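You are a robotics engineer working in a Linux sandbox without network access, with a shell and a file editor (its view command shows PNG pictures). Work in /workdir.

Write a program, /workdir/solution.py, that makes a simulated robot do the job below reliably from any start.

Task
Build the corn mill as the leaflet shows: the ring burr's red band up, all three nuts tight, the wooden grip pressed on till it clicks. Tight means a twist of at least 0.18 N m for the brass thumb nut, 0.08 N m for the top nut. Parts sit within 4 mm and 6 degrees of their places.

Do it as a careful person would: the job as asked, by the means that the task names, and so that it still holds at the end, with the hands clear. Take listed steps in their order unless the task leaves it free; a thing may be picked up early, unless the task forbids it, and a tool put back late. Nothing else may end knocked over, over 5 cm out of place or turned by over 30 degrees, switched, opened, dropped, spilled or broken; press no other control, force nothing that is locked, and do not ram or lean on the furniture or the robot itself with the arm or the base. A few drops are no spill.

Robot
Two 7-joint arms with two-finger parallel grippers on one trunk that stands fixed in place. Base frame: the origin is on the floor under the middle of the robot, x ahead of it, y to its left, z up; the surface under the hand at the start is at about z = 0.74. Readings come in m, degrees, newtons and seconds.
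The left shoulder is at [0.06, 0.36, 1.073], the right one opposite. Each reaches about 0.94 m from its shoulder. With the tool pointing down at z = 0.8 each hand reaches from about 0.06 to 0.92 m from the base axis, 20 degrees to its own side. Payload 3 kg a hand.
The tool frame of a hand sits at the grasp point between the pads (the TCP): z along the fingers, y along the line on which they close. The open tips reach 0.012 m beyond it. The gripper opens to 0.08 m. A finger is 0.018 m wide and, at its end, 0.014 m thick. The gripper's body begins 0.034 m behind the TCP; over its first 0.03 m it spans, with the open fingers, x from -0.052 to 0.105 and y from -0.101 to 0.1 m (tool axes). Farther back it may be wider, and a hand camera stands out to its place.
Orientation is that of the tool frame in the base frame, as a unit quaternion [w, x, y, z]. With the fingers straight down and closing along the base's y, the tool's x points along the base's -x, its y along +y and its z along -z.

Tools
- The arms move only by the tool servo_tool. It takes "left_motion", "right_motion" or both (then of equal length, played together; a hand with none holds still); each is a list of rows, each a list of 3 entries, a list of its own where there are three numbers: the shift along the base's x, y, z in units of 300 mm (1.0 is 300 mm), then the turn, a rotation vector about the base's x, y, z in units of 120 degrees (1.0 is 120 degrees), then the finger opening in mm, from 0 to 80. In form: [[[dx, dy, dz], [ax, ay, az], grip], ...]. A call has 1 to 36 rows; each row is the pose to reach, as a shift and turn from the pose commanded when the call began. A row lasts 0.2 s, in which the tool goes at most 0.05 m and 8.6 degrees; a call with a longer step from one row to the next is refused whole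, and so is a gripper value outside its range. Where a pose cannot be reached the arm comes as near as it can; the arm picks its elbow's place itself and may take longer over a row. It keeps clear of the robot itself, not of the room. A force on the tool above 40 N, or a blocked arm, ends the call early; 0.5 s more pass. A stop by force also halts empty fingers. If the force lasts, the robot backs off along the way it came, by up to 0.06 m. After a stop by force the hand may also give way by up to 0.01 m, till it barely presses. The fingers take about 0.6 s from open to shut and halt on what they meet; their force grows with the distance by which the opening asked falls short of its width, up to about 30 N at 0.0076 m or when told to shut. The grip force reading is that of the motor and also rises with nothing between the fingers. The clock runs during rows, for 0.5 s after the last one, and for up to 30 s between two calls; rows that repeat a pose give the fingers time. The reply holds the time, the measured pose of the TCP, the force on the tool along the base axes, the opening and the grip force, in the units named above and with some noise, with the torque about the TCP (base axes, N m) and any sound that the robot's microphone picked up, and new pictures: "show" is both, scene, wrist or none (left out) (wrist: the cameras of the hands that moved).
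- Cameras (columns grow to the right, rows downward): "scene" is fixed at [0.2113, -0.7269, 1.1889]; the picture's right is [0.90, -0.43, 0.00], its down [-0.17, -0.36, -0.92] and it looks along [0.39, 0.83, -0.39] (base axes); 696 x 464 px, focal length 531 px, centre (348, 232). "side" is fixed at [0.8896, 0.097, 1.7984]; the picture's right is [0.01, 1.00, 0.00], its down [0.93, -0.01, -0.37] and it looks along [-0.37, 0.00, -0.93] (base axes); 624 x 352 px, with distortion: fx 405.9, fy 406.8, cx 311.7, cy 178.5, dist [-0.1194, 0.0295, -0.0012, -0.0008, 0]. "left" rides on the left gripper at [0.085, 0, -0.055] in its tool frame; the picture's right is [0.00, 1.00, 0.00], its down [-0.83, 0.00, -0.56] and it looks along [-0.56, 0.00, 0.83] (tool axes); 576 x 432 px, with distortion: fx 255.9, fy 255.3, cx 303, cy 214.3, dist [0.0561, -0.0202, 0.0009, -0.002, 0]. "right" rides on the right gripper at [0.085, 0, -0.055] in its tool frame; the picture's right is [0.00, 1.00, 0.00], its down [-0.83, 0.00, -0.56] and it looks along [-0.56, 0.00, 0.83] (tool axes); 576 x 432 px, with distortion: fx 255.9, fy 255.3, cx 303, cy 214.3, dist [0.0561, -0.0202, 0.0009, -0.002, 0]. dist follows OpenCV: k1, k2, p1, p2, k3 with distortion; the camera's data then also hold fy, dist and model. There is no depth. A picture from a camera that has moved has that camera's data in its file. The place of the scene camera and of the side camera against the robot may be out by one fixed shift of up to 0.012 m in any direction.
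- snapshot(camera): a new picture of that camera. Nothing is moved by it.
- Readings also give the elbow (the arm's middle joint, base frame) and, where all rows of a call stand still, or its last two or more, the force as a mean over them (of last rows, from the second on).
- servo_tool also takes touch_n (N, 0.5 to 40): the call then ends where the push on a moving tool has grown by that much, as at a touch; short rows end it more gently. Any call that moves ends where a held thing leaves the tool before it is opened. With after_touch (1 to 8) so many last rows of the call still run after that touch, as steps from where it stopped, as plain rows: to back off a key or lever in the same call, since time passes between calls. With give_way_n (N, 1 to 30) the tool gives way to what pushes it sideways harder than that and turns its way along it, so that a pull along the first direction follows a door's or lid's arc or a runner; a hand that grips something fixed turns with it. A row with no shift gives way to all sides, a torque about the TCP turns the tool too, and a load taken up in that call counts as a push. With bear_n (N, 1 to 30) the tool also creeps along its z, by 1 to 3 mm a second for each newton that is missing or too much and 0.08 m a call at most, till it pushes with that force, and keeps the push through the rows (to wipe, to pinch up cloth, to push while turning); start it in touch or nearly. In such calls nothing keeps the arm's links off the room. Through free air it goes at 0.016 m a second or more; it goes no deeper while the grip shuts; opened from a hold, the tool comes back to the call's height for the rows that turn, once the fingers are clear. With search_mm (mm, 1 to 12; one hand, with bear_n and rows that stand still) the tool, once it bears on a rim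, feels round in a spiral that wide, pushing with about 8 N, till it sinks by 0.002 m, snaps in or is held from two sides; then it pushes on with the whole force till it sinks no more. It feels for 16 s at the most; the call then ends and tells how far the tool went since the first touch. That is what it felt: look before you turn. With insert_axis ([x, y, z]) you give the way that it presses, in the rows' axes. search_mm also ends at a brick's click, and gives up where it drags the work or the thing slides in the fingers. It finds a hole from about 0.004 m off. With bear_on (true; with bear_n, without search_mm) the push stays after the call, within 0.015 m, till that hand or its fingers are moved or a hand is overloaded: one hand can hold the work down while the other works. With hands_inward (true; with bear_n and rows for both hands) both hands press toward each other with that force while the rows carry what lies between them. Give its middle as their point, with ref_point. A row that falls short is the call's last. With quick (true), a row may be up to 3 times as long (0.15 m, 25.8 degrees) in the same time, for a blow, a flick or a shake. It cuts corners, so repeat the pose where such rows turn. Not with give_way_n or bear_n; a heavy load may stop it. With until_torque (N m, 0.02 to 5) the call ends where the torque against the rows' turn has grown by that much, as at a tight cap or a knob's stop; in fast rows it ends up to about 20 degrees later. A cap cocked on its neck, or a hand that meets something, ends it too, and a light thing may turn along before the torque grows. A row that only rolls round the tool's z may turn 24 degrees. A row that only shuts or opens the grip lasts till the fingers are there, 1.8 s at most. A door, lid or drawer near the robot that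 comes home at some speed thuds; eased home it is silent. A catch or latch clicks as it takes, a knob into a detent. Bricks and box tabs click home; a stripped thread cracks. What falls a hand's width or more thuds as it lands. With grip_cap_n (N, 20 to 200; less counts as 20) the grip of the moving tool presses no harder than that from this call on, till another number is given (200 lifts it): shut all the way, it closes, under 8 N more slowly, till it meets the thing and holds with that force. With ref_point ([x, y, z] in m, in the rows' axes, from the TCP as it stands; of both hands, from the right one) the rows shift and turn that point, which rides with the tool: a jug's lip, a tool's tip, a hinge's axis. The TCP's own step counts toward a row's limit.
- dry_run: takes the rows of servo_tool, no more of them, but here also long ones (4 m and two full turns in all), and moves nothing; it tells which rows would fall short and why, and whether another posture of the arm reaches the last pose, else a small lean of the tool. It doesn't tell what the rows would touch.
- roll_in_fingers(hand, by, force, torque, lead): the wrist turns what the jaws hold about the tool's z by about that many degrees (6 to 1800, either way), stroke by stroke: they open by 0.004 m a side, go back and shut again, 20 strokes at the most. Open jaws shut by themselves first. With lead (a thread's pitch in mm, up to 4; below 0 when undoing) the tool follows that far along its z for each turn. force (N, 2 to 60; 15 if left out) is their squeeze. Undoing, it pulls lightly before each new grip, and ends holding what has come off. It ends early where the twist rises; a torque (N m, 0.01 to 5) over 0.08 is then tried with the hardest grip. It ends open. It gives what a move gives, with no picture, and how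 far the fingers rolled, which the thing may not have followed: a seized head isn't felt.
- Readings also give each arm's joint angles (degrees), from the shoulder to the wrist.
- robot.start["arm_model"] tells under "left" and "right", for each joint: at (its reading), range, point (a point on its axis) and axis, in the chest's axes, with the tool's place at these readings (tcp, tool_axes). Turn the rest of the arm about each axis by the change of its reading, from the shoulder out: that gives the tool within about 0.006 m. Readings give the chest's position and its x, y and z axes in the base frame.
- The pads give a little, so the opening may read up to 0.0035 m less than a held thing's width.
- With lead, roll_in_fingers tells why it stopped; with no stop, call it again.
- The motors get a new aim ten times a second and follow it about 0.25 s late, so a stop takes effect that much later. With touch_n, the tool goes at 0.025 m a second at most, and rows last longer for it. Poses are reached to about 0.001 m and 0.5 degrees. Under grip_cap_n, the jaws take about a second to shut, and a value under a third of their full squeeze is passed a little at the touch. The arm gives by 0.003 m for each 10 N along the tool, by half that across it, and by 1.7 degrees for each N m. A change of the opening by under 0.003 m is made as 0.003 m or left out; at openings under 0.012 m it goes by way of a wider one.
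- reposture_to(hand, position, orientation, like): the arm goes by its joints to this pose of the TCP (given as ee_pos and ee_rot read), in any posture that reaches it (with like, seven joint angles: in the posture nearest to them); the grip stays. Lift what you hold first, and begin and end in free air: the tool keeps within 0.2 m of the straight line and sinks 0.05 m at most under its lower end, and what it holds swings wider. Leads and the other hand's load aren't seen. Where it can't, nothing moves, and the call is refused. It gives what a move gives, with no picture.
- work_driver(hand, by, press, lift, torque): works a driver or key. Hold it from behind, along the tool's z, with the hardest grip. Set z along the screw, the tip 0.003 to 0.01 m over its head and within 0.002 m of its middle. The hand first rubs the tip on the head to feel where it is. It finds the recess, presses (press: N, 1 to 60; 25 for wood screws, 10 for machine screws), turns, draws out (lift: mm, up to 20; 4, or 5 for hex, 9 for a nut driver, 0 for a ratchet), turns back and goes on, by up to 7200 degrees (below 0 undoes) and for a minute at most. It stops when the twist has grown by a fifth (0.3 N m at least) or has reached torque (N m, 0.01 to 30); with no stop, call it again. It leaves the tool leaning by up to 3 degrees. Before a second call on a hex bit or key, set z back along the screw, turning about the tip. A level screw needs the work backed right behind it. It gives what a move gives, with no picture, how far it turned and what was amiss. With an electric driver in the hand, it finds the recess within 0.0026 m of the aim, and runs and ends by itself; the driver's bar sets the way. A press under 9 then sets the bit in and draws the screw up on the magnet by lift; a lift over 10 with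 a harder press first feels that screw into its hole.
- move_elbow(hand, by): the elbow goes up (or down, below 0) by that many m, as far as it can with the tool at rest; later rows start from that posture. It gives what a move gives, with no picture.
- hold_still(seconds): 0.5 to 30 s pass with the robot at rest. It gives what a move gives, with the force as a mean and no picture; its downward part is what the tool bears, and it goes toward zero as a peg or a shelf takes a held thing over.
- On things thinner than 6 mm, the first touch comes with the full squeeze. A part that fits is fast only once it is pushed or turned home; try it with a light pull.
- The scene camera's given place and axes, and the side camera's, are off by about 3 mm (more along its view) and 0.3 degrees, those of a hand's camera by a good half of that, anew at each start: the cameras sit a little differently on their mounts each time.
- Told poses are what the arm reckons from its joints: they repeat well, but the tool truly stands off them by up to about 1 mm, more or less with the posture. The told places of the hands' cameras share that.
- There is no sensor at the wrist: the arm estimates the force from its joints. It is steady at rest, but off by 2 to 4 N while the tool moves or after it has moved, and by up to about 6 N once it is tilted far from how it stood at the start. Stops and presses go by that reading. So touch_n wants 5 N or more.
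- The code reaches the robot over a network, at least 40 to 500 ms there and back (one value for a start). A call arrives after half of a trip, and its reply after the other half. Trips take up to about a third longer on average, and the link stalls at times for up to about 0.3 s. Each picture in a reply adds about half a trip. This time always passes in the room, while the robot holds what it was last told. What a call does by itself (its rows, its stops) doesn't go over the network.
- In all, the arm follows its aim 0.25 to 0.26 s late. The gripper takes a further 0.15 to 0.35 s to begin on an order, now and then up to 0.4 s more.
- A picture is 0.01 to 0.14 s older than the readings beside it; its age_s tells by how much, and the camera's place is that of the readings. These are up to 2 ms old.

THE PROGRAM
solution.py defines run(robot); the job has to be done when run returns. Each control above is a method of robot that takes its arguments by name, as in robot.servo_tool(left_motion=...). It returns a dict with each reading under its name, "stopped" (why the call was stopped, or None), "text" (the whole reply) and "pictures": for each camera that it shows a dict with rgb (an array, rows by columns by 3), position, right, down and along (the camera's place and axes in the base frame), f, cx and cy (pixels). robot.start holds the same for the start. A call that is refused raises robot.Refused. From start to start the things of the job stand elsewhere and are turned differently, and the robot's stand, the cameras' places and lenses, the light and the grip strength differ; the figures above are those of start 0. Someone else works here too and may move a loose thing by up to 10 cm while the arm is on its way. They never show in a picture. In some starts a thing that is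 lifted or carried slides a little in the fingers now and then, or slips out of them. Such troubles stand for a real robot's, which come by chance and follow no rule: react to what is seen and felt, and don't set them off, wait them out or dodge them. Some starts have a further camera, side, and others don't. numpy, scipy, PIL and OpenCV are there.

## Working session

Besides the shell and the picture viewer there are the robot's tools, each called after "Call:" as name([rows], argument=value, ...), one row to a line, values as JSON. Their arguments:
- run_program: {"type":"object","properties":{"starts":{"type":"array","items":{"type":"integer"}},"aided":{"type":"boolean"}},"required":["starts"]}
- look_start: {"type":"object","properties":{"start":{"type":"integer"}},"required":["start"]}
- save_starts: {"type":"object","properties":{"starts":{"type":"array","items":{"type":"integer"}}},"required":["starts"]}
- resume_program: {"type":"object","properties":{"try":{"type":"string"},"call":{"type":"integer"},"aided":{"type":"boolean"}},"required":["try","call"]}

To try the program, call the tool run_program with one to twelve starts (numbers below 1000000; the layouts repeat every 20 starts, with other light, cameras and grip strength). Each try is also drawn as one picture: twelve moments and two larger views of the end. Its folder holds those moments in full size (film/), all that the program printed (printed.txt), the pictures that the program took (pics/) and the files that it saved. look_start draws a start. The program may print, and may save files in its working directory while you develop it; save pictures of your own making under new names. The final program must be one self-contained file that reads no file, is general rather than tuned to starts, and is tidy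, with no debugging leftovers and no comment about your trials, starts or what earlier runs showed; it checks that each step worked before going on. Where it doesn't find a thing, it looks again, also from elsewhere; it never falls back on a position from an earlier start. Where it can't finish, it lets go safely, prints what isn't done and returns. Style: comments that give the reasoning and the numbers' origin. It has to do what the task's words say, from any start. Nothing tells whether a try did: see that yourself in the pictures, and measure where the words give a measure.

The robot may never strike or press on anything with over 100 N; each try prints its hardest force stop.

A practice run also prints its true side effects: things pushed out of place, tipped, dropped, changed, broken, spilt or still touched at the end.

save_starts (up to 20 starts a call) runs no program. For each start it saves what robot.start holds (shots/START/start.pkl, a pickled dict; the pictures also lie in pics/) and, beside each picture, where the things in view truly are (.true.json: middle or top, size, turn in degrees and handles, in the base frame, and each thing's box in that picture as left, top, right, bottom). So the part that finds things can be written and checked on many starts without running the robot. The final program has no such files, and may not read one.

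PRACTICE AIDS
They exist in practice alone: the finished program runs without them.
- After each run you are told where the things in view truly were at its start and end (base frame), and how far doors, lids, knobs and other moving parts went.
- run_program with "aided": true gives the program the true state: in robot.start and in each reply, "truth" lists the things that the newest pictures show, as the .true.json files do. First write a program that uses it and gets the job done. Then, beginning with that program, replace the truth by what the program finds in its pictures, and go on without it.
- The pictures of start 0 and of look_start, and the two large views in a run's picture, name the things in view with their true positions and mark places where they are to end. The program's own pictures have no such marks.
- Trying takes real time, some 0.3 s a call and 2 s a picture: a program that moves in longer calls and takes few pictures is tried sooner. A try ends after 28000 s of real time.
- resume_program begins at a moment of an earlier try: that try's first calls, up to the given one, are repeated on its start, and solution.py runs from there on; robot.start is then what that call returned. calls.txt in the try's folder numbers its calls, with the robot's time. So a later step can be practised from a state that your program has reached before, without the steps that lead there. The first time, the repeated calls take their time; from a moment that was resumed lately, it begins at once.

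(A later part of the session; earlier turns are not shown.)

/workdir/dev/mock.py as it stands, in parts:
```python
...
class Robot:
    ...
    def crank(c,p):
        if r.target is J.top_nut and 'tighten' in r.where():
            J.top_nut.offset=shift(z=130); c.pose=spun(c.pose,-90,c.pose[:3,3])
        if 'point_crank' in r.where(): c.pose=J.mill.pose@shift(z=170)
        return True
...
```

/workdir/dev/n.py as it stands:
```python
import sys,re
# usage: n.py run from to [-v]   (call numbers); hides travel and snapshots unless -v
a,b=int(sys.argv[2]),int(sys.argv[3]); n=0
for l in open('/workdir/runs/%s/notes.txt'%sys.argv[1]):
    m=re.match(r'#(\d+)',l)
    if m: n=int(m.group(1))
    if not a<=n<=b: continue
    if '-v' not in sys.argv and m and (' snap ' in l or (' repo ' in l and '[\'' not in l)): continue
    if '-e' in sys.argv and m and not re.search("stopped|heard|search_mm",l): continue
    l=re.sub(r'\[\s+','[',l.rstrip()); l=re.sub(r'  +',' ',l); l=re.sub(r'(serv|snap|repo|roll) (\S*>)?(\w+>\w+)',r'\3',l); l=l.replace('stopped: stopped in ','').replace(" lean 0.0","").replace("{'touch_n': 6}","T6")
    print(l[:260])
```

```bash
cd /workdir
python dev/n.py 023_start307 72 110 | cut -c1-210; echo; python dev/n.py 023_start313 66 106 | cut -c1-210
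```

```text
 measure_mill mill body [494.1 93.1 740.2] yaw 1.3 ERR[0.5 -0.4 0.2] dyaw 0.3 sup (1.1s)
 measure_rise drawer [0.3 -58.3 14.0] yaw 0.0 lean 0.1 ERR[0.2 -0.2 0.2] dyaw 0.3 sup 0.56/125 (0.1s)
==== STEP 3 put the peg block back at call 73 cpu 53
==== STEP 4 fit the spindle at call 73 cpu 53
 PLAN spindle left hold 0 cost 0.1
#74 t145 surround>set_grip l p[-1.1 -110.3 90.2] yaw -90 lean 15 F[-1.9 0.8 0.4] w21.6
 confirm peg block [-29.5 126.0 -0.2] yaw 82.8 ERR[0.7 -0.6 0.0] dyaw 0.1 sup 0.74/135 (0.2s)
 measure_pin spindle [-29.6 126.1 5.8] yaw -37.2 lean 0.2 ERR[0.5 -0.4 -0.0] dyaw 0.1 trueyaw -96.0 sup 0.60/128 (0.0s)
#79 t153 surround>advance l p[-30.4 127.1 148.3] yaw -37 lean 0 F[-1.7 0.8 0.4] w21.6 T6
 confirm peg block [-29.5 126.1 -0.2] yaw 82.8 ERR[0.7 -0.6 0.0] dyaw 0.1 sup 0.77/150 (0.5s)
 measure_pin spindle [-29.5 126.1 5.8] yaw -37.2 lean 0.3 ERR[0.4 -0.3 -0.0] dyaw 0.1 trueyaw -96.0 sup 0.53/167 (0.0s)
#82 t157 surround>advance l p[-29.8 126.6 125.0] yaw -37 lean 1 F[-0.3 1.9 0.0] w21.6 T6
#83 t158 pinch>surround l p[-29.9 126.6 120.5] yaw -37 lean 1 F[0.9 0.9 1.1] w21.6
#84 t160 pinch>set_grip l p[-30.0 126.6 120.4] yaw -37 lean 1 F[0.7 1.5 0.7] w7.7
#85 t161 fetch>take l p[-30.5 126.7 180.7] yaw -37 lean 0 F[-2.0 0.8 -0.8] w7.7
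 measure_mill mill body [494.3 92.8 740.4] yaw 1.4 ERR[0.7 -0.7 0.4] dyaw 0.4 sup (0.9s)
 measure_load spindle [0.3 0.5 90.0] yaw -59.9 lean 0.4 ERR[0.2 -0.9 0.4] dyaw 0.5 trueyaw -119.0 sup 0.62/178 0.62/178 (0.1s)
#90 t168 stack>thread l p[-0.1 0.1 184.1] yaw -60 lean 0 F[-0.5 1.6 0.3] w7.5 {'touch_n': 8}
#91 t169 stack>thread l p[-0.0 0.1 183.9] yaw -60 lean 0 F[-0.5 1.6 0.3] w7.5
#92 t171 lower>advance l p[0.1 -0.1 164.0] yaw -60 lean 0 F[-1.1 0.7 2.1] w7.5 T6
#93 t172 stack>set_grip l p[0.2 -0.1 163.9] yaw -60 lean 0 F[-0.7 1.1 3.1] w15.5
#94 t173 stack>retreat l p[0.4 -0.1 213.8] yaw -60 lean 0 F[-0.1 2.4 -0.5] w15.5
 measure_mill mill body [494.4 93.1 740.3] yaw 1.4 ERR[0.8 -0.4 0.3] dyaw 0.4 sup (0.9s)
 measure_pin spindle [0.1 0.0 50.0] yaw -0.0 lean 1.4 ERR[-1.0 -1.1 -48.7]!! dyaw 0.4 trueyaw -119.0 sup 0.34/105 (0.1s)
 measure_rise spindle [0.4 0.2 64.0] yaw -0.0 lean 1.3 ERR[-0.7 -1.0 -34.7]!! dyaw 0.4 trueyaw -119.0 sup 0.36/105 0.38/114 0.40/125 0.37/150 (0.3s)
#99 t182 view>set_grip l p[-6.2 3.6 162.0] yaw -46 lean 10 F[-3.0 2.2 0.0] w80.1
 measure_mill mill body [494.7 92.9 740.1] yaw 1.3 ERR[1.0 -0.7 0.1] dyaw 0.3 sup (0.9s)
 measure_pin spindle [0.1 0.0 50.0] yaw -0.0 lean 1.4 ERR[-272.7 -123.1 56.1]!! dyaw 14.3 truetilt 92 trueyaw -13.0 sup 0.05/140 (0.0s)
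 measure_rise spindle [-1.4 -1.3 49.0] yaw -0.0 lean 1.3 ERR[-274.1 -124.5 55.0]!! dyaw 14.3 truetilt 92 trueyaw -13.0 sup 0.10/148 0.05/144 0.05/121 0.07/122 (0.2s)
#103 t188 view>set_grip l p[-6.9 -1.7 162.3] yaw -2 lean 10 F[-2.6 0.1 1.5] w80.1
 measure_mill mill body [494.4 93.0 740.3] yaw 1.3 ERR[0.7 -0.5 0.3] dyaw 0.3 sup (0.7s)
 measure_pin spindle [0.1 0.0 50.0] yaw -0.0 lean 1.4 ERR[-273.0 -122.9 56.3]!! dyaw 14.3 truetilt 92 trueyaw -13.0 sup 0.22/148 (0.0s)
 measure_rise spindle [0.0 -0.9 47.1] yaw -0.0 lean 1.4 ERR[-273.0 -123.9 53.3]!! dyaw 14.3 truetilt 92 trueyaw -13.0 sup 0.23/149 0.21/139 0.18/121 0.23/148 (0.2s)
PRINT Trouble: the spindle hangs over its seat.
#106 t192 serv recover l p[-6.2 -2.2 215.3] yaw -2 lean 10 F[-3.1 3.1 0.3] w80.1 {'touch_n': 15}
 PLAN spindle right hold 0 cost 0.3
#107 t196 surround>set_grip r p[-212.8 -788.1 409.9] yaw -46 lean 0 F[0.3 -0.7 1.8] w21.9

#66 t135 pinch>surround l p[-229.1 65.2 120.9] yaw 84 lean 0 F[-1.1 0.4 -0.5] w22.3
#67 t136 pinch>set_grip l p[-229.1 65.2 120.9] yaw 84 lean 0 F[-1.3 0.3 -0.6] w7.3
#68 t138 fetch>take l p[-229.0 65.1 180.6] yaw 84 lean 0 F[-0.2 -0.5 -1.2] w6.3
 measure_mill mill body [551.6 -41.6 739.9] yaw -107.5 ERR[-1.6 0.7 -0.1] dyaw 0.5 sup (0.9s)
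 measure_load spindle [-2.7 -2.5 86.5] yaw 60.4 lean 1.5 ERR[-1.5 -1.3 14.4]!! dyaw -0.2 truetilt 2 trueyaw -137.0 sup 0.32/177 (0.1s)
#73 t145 stack>thread l p[1.0 0.3 187.6] yaw 60 lean 1 F[-0.9 -0.4 -0.5] w6.2 {'touch_n': 8}
#74 t146 stack>thread l p[0.9 1.3 187.6] yaw 59 lean 2 F[-0.3 -0.3 0.1] w6.2
#75 t147 lower>advance l p[0.8 0.8 182.4] yaw 59 lean 2 F[-0.4 1.6 0.0] w6.2 T6 ['stopped in row 5 (left hand): TOUCH']
#76 t148 lower>advance l p[1.2 1.2 183.5] yaw 60 lean 1 F[-0.5 1.7 -0.9] w6.2
#77 t149 lower>advance l p[1.0 0.9 182.6] yaw 60 lean 1 F[-1.0 1.2 0.6] w6.2 T6 ['stopped in row 3 (left hand): TOUCH']
#78 t167 thread>lower l p[1.0 1.3 181.8] yaw 60 lean 1 F[-1.3 -0.6 6.3] w6.2 {'bear_n': 9, 'search_mm': 4} ['the left tool went since the first touch: [0.0007, -0.0005, -0.0006]']
#79 t168 unload>nudge l p[0.8 1.1 181.8] yaw 60 lean 1 F[-0.7 -0.0 4.1] w6.2
#80 t169 unload>nudge l p[1.0 1.2 181.8] yaw 60 lean 1 F[-0.8 -0.1 1.7] w6.2
#81 t170 lower>advance l p[0.6 1.1 181.8] yaw 60 lean 1 F[-0.5 0.6 -0.8] w6.2 T6 ['stopped in row 3 (left hand): TOUCH']
#82 t171 lower>advance l p[1.4 0.9 182.6] yaw 60 lean 1 F[-0.6 0.8 -2.5] w6.2
#83 t172 lower>advance l p[0.5 1.7 181.8] yaw 59 lean 1 F[-0.2 0.4 -1.6] w6.2 T6 ['stopped in row 4 (left hand): TOUCH']
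#84 t190 thread>lower l p[1.1 1.1 182.0] yaw 59 lean 2 F[-0.1 1.3 7.4] w6.2 {'bear_n': 9, 'search_mm': 4} ['the left tool went since the first touch: [0.0002, -0.0002, 0.0]']
#85 t191 unload>nudge l p[1.4 0.8 182.0] yaw 60 lean 1 F[0.3 1.5 2.9] w6.2
#86 t192 lower>advance l p[1.2 1.0 182.1] yaw 60 lean 1 F[0.1 0.9 0.2] w6.2 T6 ['stopped in row 3 (left hand): TOUCH']
#87 t193 lower>advance l p[1.2 0.2 182.8] yaw 60 lean 1 F[0.4 1.1 -0.7] w6.2
#88 t194 lower>advance l p[1.7 0.6 182.1] yaw 60 lean 1 F[-0.3 1.2 0.2] w6.2 T6 ['stopped in row 3 (left hand): TOUCH']
PRINT Trouble: the spindle doesn't go down.
#89 t201 serv recover l p[1.1 0.3 332.9] yaw 60 lean 1 F[-0.6 0.0 -1.5] w6.2 {'touch_n': 15}
#91 t208 lower>advance l p[-227.5 66.3 138.2] yaw 84 lean 2 F[-1.1 1.9 -0.1] w6.2 T6 ['stopped in row 18 (left hand): TOUCH']
#92 t210 lower>advance l p[-228.3 66.6 139.2] yaw 84 lean 2 F[-1.0 1.4 -0.6] w6.2
#93 t211 lower>advance l p[-228.6 66.4 138.2] yaw 84 lean 1 F[-0.9 1.2 0.5] w6.2 T6 ['stopped in row 4 (left hand): TOUCH']
#94 t229 put_down>lower l p[-227.7 67.6 137.8] yaw 84 lean 2 F[-0.7 -0.5 5.4] w6.2 {'bear_n': 9, 'search_mm': 4} ['the left tool went since the first touch: [0.0009, -0.0004, -0.0001]']
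#95 t230 unload>nudge l p[-227.8 67.3 137.8] yaw 84 lean 2 F[-0.9 0.6 1.8] w6.2
#96 t231 unload>nudge l p[-227.7 67.6 137.9] yaw 84 lean 2 F[-1.1 0.4 0.9] w6.2
#97 t232 lower>advance l p[-227.9 67.2 137.9] yaw 84 lean 2 F[-1.2 0.1 -0.9] w6.2 T6 ['stopped in row 3 (left hand): TOUCH']
#98 t233 lower>advance l p[-228.2 66.7 138.8] yaw 84 lean 2 F[-1.2 -0.4 -2.2] w6.2
#99 t234 lower>advance l p[-228.1 67.4 137.9] yaw 84 lean 2 F[-0.9 0.5 -1.6] w6.2 T6 ['stopped in row 4 (left hand): TOUCH']
#100 t252 put_down>lower l p[-228.7 69.3 137.8] yaw 84 lean 2 F[-0.2 -2.5 8.8] w6.2 {'bear_n': 9, 'search_mm': 4} ['the left tool went since the first touch: [0.0017, 0.0001, 0.0]']
#101 t253 unload>nudge l p[-228.2 68.9 138.0] yaw 85 lean 1 F[-1.2 0.4 1.4] w6.2
#102 t254 lower>advance l p[-227.9 68.5 138.1] yaw 84 lean 1 F[-1.0 -0.0 0.4] w6.2 T6 ['stopped in row 2 (left hand): TOUCH']
#103 t255 lower>advance l p[-228.0 68.6 139.3] yaw 84 lean 1 F[-0.8 -0.1 -0.9] w6.2
#104 t256 lower>advance l p[-228.2 68.7 138.0] yaw 84 lean 1 F[-0.8 0.2 -0.1] w6.2 T6 ['stopped in row 3 (left hand): TOUCH']
PRINT Trouble: the spindle can't be put down there.
#105 t265 serv recover l p[-228.0 68.0 333.3] yaw 84 lean 1 F[0.1 -0.8 -2.0] w6.2 {'touch_n': 15}
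```

```bash
cd /workdir; ls; wc -l src/*.py; ls runs | tail -15
```

```text
__pycache__
all_true.txt
dev
notes.txt
pics
proto
runs
shots
solution.py
src
start0
v
   109 src/a_geometry.py
   257 src/b_shapes.py
   248 src/c_arms.py
   264 src/d_planner.py
   230 src/e_fit.py
   267 src/f_eyes.py
   285 src/g_porter.py
   419 src/h_job.py
  2079 total
022_start303
022_start304
022_start306
023_start307
023_start308
023_start310
023_start311
023_start312
023_start313
023_start314
023_start315
023_start316
023_start317
023_start318
023_start319
```

```bash
cd /workdir; cat src/a_geometry.py src/b_shapes.py
```

```text
"""Build the corn mill of the leaflet with a two-armed robot."""
import math
import re
from collections import Counter
from contextlib import suppress
from dataclasses import dataclass
from functools import cached_property, lru_cache, partial
from itertools import pairwise, product

import cv2
import numpy as np
from scipy import ndimage
from scipy.sparse.csgraph import dijkstra
from scipy.spatial.distance import cdist
from scipy.spatial.transform import Rotation

MM = 0.001
TABLE = 0.74  # height of the work top
UP = np.array([0.0, 0.0, 1.0])


# ---------------------------------------------------------------- poses (4 x 4 matrices, metres)

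def turn(axis, degrees):
    """A pure rotation about one of the axes "x", "y", "z"."""
    pose = np.eye(4)
    pose[:3, :3] = Rotation.from_euler(axis, degrees, degrees=True).as_matrix()
    return pose


def shift(x=0.0, y=0.0, z=0.0):
    """A pure translation, given in mm like all sizes of the parts."""
    pose = np.eye(4)
    pose[:3, 3] = np.array([x, y, z]) * MM
    return pose


def moved(pose, offset):
    """The pose, shifted along the base's axes."""
    result = pose.copy()
    result[:3, 3] += offset
    return result


def raised(pose, mm):
    return moved(pose, UP * mm * MM)


def spun(pose, degrees, centre):
    """The pose, turned about the vertical through a point."""
    return moved(turn("z", degrees) @ moved(pose, -centre), centre)


def on_table(x, y, yaw=0.0):
    return moved(turn("z", yaw), [x, y, TABLE])


def inverse(pose):
    result = np.eye(4)
    result[:3, :3] = pose[:3, :3].T
    result[:3, 3] = -pose[:3, :3].T @ pose[:3, 3]
    return result


def apply(pose, points):
    return points @ pose[:3, :3].T + pose[:3, 3]


def yaw_of(pose):
    return math.degrees(math.atan2(pose[1, 0], pose[0, 0]))


def lean_of(pose):
    """Degrees between the pose's z and the vertical."""
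    return math.degrees(math.acos(np.clip(pose[2, 2], -1, 1)))


def wrap(degrees, period=360.0):
    return (degrees + period / 2) % period - period / 2


def rotation_between(start, end):
    """Rotation vector (degrees, base axes) that turns one pose's axes into the other's."""
    return Rotation.from_matrix(end[:3, :3] @ start[:3, :3].T).as_rotvec(degrees=True)


def gap(a, b):
    return float(np.linalg.norm(a[:3, 3] - b[:3, 3]))


def unit(vectors):
    return vectors / np.maximum(np.linalg.norm(vectors, axis=-1, keepdims=True), 1e-12)


def across(direction):
    """Two unit vectors at right angles to a direction and to each other."""
    return np.linalg.svd(direction[None])[2][1:]


def hand_down(yaw=0.0, tilt=0.0):
    """Fingers down; at yaw 0 the camera is on the robot's side. A positive tilt lifts the camera over the fingers."""
    return turn("z", yaw) @ turn("y", tilt + 180)


def between(start, end, share):
    """The pose that lies that share of the straight way from one pose to another."""
    pose = moved(start, share * (end[:3, 3] - start[:3, 3]))
    pose[:3, :3] = Rotation.from_rotvec(share * rotation_between(start, end), degrees=True).as_matrix() @ start[:3, :3]
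    return pose
# ---------------------------------------------------------------- solids
# Each solid gives its signed distance (for clearances and for what hides what) and its edges as seen from an eye.

def line(start, end, step):
    """Points along a straight edge, with their tangents."""
    start, end = np.asarray(start, float), np.asarray(end, float)
    count = max(1, round(np.linalg.norm(end - start) / step))
    share = (np.arange(count)[:, None] + 0.5) / count
    return np.c_[start + share * (end - start), np.tile(unit(end - start), (count, 1))]


class Box:
    def __init__(self, x, y, z):
        self.low, self.high = np.array([x, y, z], float).T * MM
        self.centre, self.half = (self.low + self.high) / 2, (self.high - self.low) / 2

    def distance(self, points):
        over = np.abs(points - self.centre) - self.half
        return np.linalg.norm(np.maximum(over, 0), axis=-1) + np.minimum(over.max(-1), 0)

    def edges(self, eye, step):
        return np.vstack([line(*(self.centre + self.half * np.roll([end, a, b], axis) for end in (-1, 1)), step)
                          for axis, a, b in product(range(3), (-1, 1), (-1, 1))])


class Lathe:
    """A turned solid. Its closed profile of (radius, height) points runs up the outside and down the inside."""

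    def __init__(self, profile):
        self.profile = np.array(profile, float) * MM
        reach, heights = self.profile[:, 0].max(), self.profile[:, 1]
        self.low, self.high = np.array([[-reach, -reach, heights.min()], [reach, reach, heights.max()]])
        sides = np.stack([self.profile, np.roll(self.profile, -1, 0)], 1)
        self.sides = sides[sides[:, :, 0].max(1) > 0]

    def distance(self, points):
        r, z = np.hypot(points[..., 0], points[..., 1])[..., None], points[..., 2:]
        (r0, z0), (dr, dz) = self.sides[:, 0].T, (self.sides[:, 1] - self.sides[:, 0]).T
        share = np.clip(((r - r0) * dr + (z - z0) * dz) / (dr * dr + dz * dz), 0, 1)
        nearest = np.sqrt(((r - r0 - share * dr) ** 2 + (z - z0 - share * dz) ** 2).min(-1))
        crossed = ((z0 > z) != (z0 + dz > z)) & (r < r0 + (z - z0) * dr / np.where(dz == 0, 1, dz))
        return np.where(crossed.sum(-1) % 2, -nearest, nearest)

    def edges(self, eye, step):
        found = []
        for r, z in self.profile[self.profile[:, 0] > 0]:
            a = np.linspace(0, 2 * np.pi, max(8, round(2 * np.pi * r / step)), endpoint=False)
            found.append(np.c_[r * np.cos(a), r * np.sin(a), z + 0 * a, -np.sin(a), np.cos(a), 0 * a])
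        for (r0, z0), (r1, z1) in self.sides[self.sides[:, 1, 1] - self.sides[:, 0, 1] > 1.5 * MM]:
            # The two lines along which the line of sight grazes this band of the outside.
            cosine = (r0 + (r1 - r0) / (z1 - z0) * (eye[2] - z0)) / max(np.hypot(eye[0], eye[1]), 1e-6)
            for sign in (-1, 1) if abs(cosine) < 1 else ():
                a = math.atan2(eye[1], eye[0]) + sign * math.acos(cosine)
                c, s = math.cos(a), math.sin(a)
                found.append(line([r0 * c, r0 * s, z0], [r1 * c, r1 * s, z1], step))
        return np.vstack(found)


class Hexagon:
    """An upright six-sided prism with two flats across x."""

    def __init__(self, across_flats, bottom, top):
        self.half, self.bottom, self.top = across_flats / 2 * MM, bottom * MM, top * MM
        angles = np.radians([0, 60, 120])
        self.normals = np.array([np.cos(angles), np.sin(angles)])
        reach = self.half / math.cos(math.pi / 6)
        self.low, self.high = np.array([[-self.half, -reach, self.bottom], [self.half, reach, self.top]])

    def distance(self, points):
        sideways = np.abs(points[..., :2] @ self.normals).max(-1) - self.half
        return np.maximum(sideways, np.maximum(self.bottom - points[..., 2], points[..., 2] - self.top))

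    def edges(self, eye, step):
        angles = np.radians(np.arange(30, 391, 60))
        corners = np.c_[np.cos(angles), np.sin(angles)] * self.high[1]
        return np.vstack([line([*a, z], [*b, z], step) for a, b in pairwise(corners) for z in (self.bottom, self.top)]
                         + [line([*a, self.bottom], [*a, self.top], step) for a in corners[1:]])


class Placed:
    """A solid, put at a pose."""

    def __init__(self, solid, pose):
        self.solid, self.pose, self.back = solid, pose, inverse(pose)
        corners = apply(pose, corners_of(solid))
        self.low, self.high = corners.min(0), corners.max(0)

    def distance(self, points):
        return self.solid.distance(apply(self.back, points))

    def edges(self, eye, step):
        found = self.solid.edges(apply(self.back, eye), step)
        return np.c_[apply(self.pose, found[:, :3]), found[:, 3:] @ self.pose[:3, :3].T]


class Lines:
    """Bare straight edges, which hide nothing."""

    def __init__(self, ends):
        self.ends = np.array(ends, float) * MM
        self.middle = self.ends.mean((0, 1))

    def edges(self, eye, step):
        return np.vstack([line(start, end, step) for start, end in self.ends])

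    @staticmethod
    def hides(points, eye, margin):
        return np.zeros(len(points), bool)


def corners_of(solid):
    return np.array(list(product(*zip(solid.low, solid.high))))


def rod(radius, bottom, top, x=0):
    solid = Lathe([(0, bottom), (radius, bottom), (radius, top), (0, top)])
    return Placed(solid, shift(x)) if x else solid


class Shape:
    """Solids, less holes, plus solids that stand in the holes."""

    def __init__(self, solids, holes=(), inserts=()):
        self.solids, self.holes, self.inserts = list(solids), list(holes), list(inserts)
        self.low = np.min([s.low for s in self.solids], 0)
        self.high = np.max([s.high for s in self.solids], 0)
        self.middle = (self.low + self.high) / 2
        self.radius = float(np.linalg.norm(self.high - self.low) / 2)

    def distance(self, points):
        result = np.min([s.distance(points) for s in self.solids], 0)
        for hole in self.holes:
            # The 0.3 mm keep a hole that ends flush with a face from leaving a skin there.
            result = np.maximum(result, 0.3 * MM - hole.distance(points))
        for insert in self.inserts:
            result = np.minimum(result, insert.distance(points))
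        return result

    def seams(self, eye, step):
        found = np.vstack([s.edges(eye, step) for s in self.solids + self.holes + self.inserts])
        return found[np.abs(self.distance(found[:, :3])) < 0.4 * MM]

    def edges(self, eye, step):
        """The seams that show in a picture: where the surface bends by some 20 degrees, or the sight grazes it."""
        found = self.seams(eye, step)
        points, tangents = found[:, :3], found[:, 3:]
        side = unit(np.cross(tangents, eye - points))
        depth = np.cross(side, tangents)
        here, *around = self.distance(points + 0.5 * MM * np.array([0 * side, side, -side, depth, -depth]))
        rises = (np.array(around) - here) / (0.5 * MM)
        return found[(np.abs(rises.sum(0)) > 0.4) | (rises[2:].min(0) > -0.1)]

    @cached_property
    def outline(self):
        """Points on the seams. Two shapes that collide have such points of one inside the other."""
        points = np.vstack([self.seams(eye, 6 * MM)[:, :3] for eye in np.eye(3)])
        return np.unique(points.round(4), axis=0)

    @cached_property
    def hulls(self):
        return [solid.edges(np.ones(3), 8 * MM)[:, :3] for solid in self.solids]

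    @cached_property
    def inside(self):
        """Points within the shape: wherever they show in a picture, it has the shape's colour."""
        step = max(2.5 * MM, self.radius / 16)
        points = np.vstack([list(product(*map(np.arange, solid.low + 1.5 * MM, solid.high, [step] * 3)))
                            for solid in self.solids])
        return points[self.distance(points) < -1.2 * MM]

    def nearest(self, points, far):
        """The least distance of a set of points (or of each of several sets) from the shape, up to `far`."""
        near = ((points > self.low - far) & (points < self.high + far)).all(-1)
        distances = np.full(near.shape, far)
        if near.any():
            distances[near] = np.minimum(far, self.distance(points[near]))
        return distances.min(-1)

    def hides(self, points, eye, margin):
        """Which rays to the eye come within `margin` of the shape. Each is walked in steps as long as it is free."""
        way = unit(eye - points)
        with np.errstate(divide="ignore", invalid="ignore"):
            a, b = (self.low - margin - points) / way, (self.high + margin - points) / way
        walked = np.maximum(np.nanmax(np.minimum(a, b), 1), 1.2 * MM)
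        leaves = np.minimum(np.nanmin(np.maximum(a, b), 1), np.linalg.norm(eye - points, axis=1))
        hidden = np.zeros(len(points), bool)
        for count in range(24):
            going = np.flatnonzero((walked < leaves) & ~hidden)
            if not len(going):
                break
            free = self.distance(points[going] + way[going] * walked[going, None])
            hidden[going] = free < margin
            walked[going] += np.maximum(free - margin, (1 + 0.25 * count) * MM)
        return hidden


# ---------------------------------------------------------------- the kit
# Sizes in mm, measured in close pictures. Each part's origin is at the bottom of its main axis. The body's x runs
# along its two posts and its drawer opening faces -y.

BODY = Shape(
    [Box((-88, 88), (-115, 70), (0, 12)), Box((-76, 76), (-58, 58), (14, 85))],
    [Lathe([(0, 47), (22.25, 47), (22.25, 67), (27.75, 67), (27.75, 85), (0, 85)]), Box((-31, 31), (-58, 45), (14, 47))],
    [Lathe([(5.25, 50), (9, 50), (9, 64), (5.25, 64)])])
POST = Shape([Lathe([(0, 0), (9, 0), (9, 3), (6, 3), (6, 53), (2.85, 53), (2.85, 76), (0, 76)])])
POST_X = 64  # the two posts stand on the body, this far from the spindle
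DRAWER = Shape(
    [Box((-27.6, 27.6), (0, 98), (0, 30.3)), Box((-35.6, 35.6), (-11.5, 0), (0, 36)),
     Placed(Lathe([(0, 11.5), (4, 11.5), (4, 22), (9.7, 22), (9.7, 31.5), (0, 31.5)]), shift(z=18.5) @ turn("x", 90))],
    [Box((-23.8, 23.8), (4, 94), (4, 30.3))])
PEG_BLOCK = Shape([Box((-30, 30), (-30, 30), (0, 20.7))])
SPINDLE = Shape([Lathe([(0, 0), (4, 0), (4, 15), (8, 15), (8, 17.5), (4, 17.5), (4, 130), (2.85, 130), (2.85, 143),
                        (0, 143)])])
CONE = Shape([Lathe([(0, 0), (17.6, 0), (17.6, 2), (11, 15), (11, 29), (0, 29)])], [Hexagon(10, 0, 29)])
RING = Shape([Lathe([(21, 0), (27.2, 0), (27.2, 26), (26, 28), (21, 28), (17, 11.5)])])
HOPPER = Shape([Lathe([(28, 0), (31.7, 0), (31.7, 12), (26, 12), (49, 36), (49, 51), (45.8, 51), (45.8, 35.7),
                       (21.5, 9.5), (28, 9.5)])])
BRIDGE = Shape([Box((-78, 78), (-11, 11), (0, 12))],
               [rod(4.75, 0, 12), rod(3.9, 0, 12, -POST_X), rod(3.9, 0, 12, POST_X)])
THUMB_NUT = Shape([Lathe([(3.4, 0), (8.3, 0), (8.3, 4.5), (12.6, 4.5), (12, 14.8), (3.4, 14.8)])])
SPACER = Shape([Lathe([(4.5, 0), (9.5, 0), (9.5, 20), (5.5, 20), (4.5, 19)])])
CRANK_ARM = 78  # from the crank's hexagon to its peg
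PEG = Shape([rod(3, 10, 21.3)])
CRANK = Shape([rod(12, 0, 10), Box((0, CRANK_ARM), (-7.8, 7.8), (0, 10)), rod(11, 0, 10, CRANK_ARM),
               Placed(*PEG.solids, shift(CRANK_ARM))], [Hexagon(7.75, 0, 10)])
TOP_NUT = Shape([Lathe([(3, 0.8), (12.7, 0.8), (13, 13.5), (11, 17.7), (0, 20), (0, 14), (3, 14)])])
GRIP = Shape([Lathe([(3, 0), (10.5, 0), (12.2, 7), (13.7, 16), (14, 22), (13.1, 27.5), (11, 31), (0, 33), (0, 14),
                     (3, 14)])])
# The leaflet's board leans back by 25 degrees from its foot edge, on a stand.
LEAFLET = Shape([Placed(Box((-210, 210), (0, 3), (0, 293)), turn("x", -25)), Box((-195, 195), (100, 193), (0, 180))])
WALL = Shape([Box((0, 100), (-900, 900), (0, 900))])


@lru_cache(maxsize=None)
def finger_shape(opening):
    """Both fingers in the tool's axes, at an opening in whole mm. Behind its pad each finger slants outward."""
    return Shape(Box((-half, half), sorted([side * (opening / 2 + near), side * (opening / 2 + far)]), z)
                 for side in (-1, 1)
                 for half, near, far, z in ((9, 0, 14.5, (-6.5, 12)), (9, 9, 19.5, (-12, -6.5)),
                                            (9.5, 12, 23, (-18, -12)), (10.5, 13, 27, (-34, -18))))


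def pad_edges(opening):
    """The four edges of each black finger tip that the hand's own camera sees sharply."""
    edges = [((9.05, 2.5, 9.2), (9.05, 9, 9.2)), ((-8.25, 2.5, -5.9), (-8.25, 7.5, -5.9)),
             ((9.15, 9.35, 8), (9.15, 9.35, -4.5)), ((6.75, 7.95, -6.25), (-6.25, 7.95, -6.25))]
    return Lines([[(x, side * (opening / 2 + y), z) for x, y, z in edge] for edge in edges for side in (-1, 1)])


@lru_cache(maxsize=None)
def hand_shape(opening):
    return Shape([Box((-19.5, 19.5), (-103, 103), (-105, -34)), Box((-32, 32), (-45, 45), (-110, -66)),  # palm
                  Box((-52, -28), (-17, 17), (-80, -44)),  # the block on its back
                  Box((75, 110), (-13, 13), (-82, -48)),  # the camera and its stalk
                  Placed(rod(6, 0, 54), shift(30, 0, -95) @ turn("y", 68)),
                  Box((-30, 30), (-90, 90), (-150, -110)), rod(46, -290, -110),  # wrist
                  *finger_shape(opening).solids])
```

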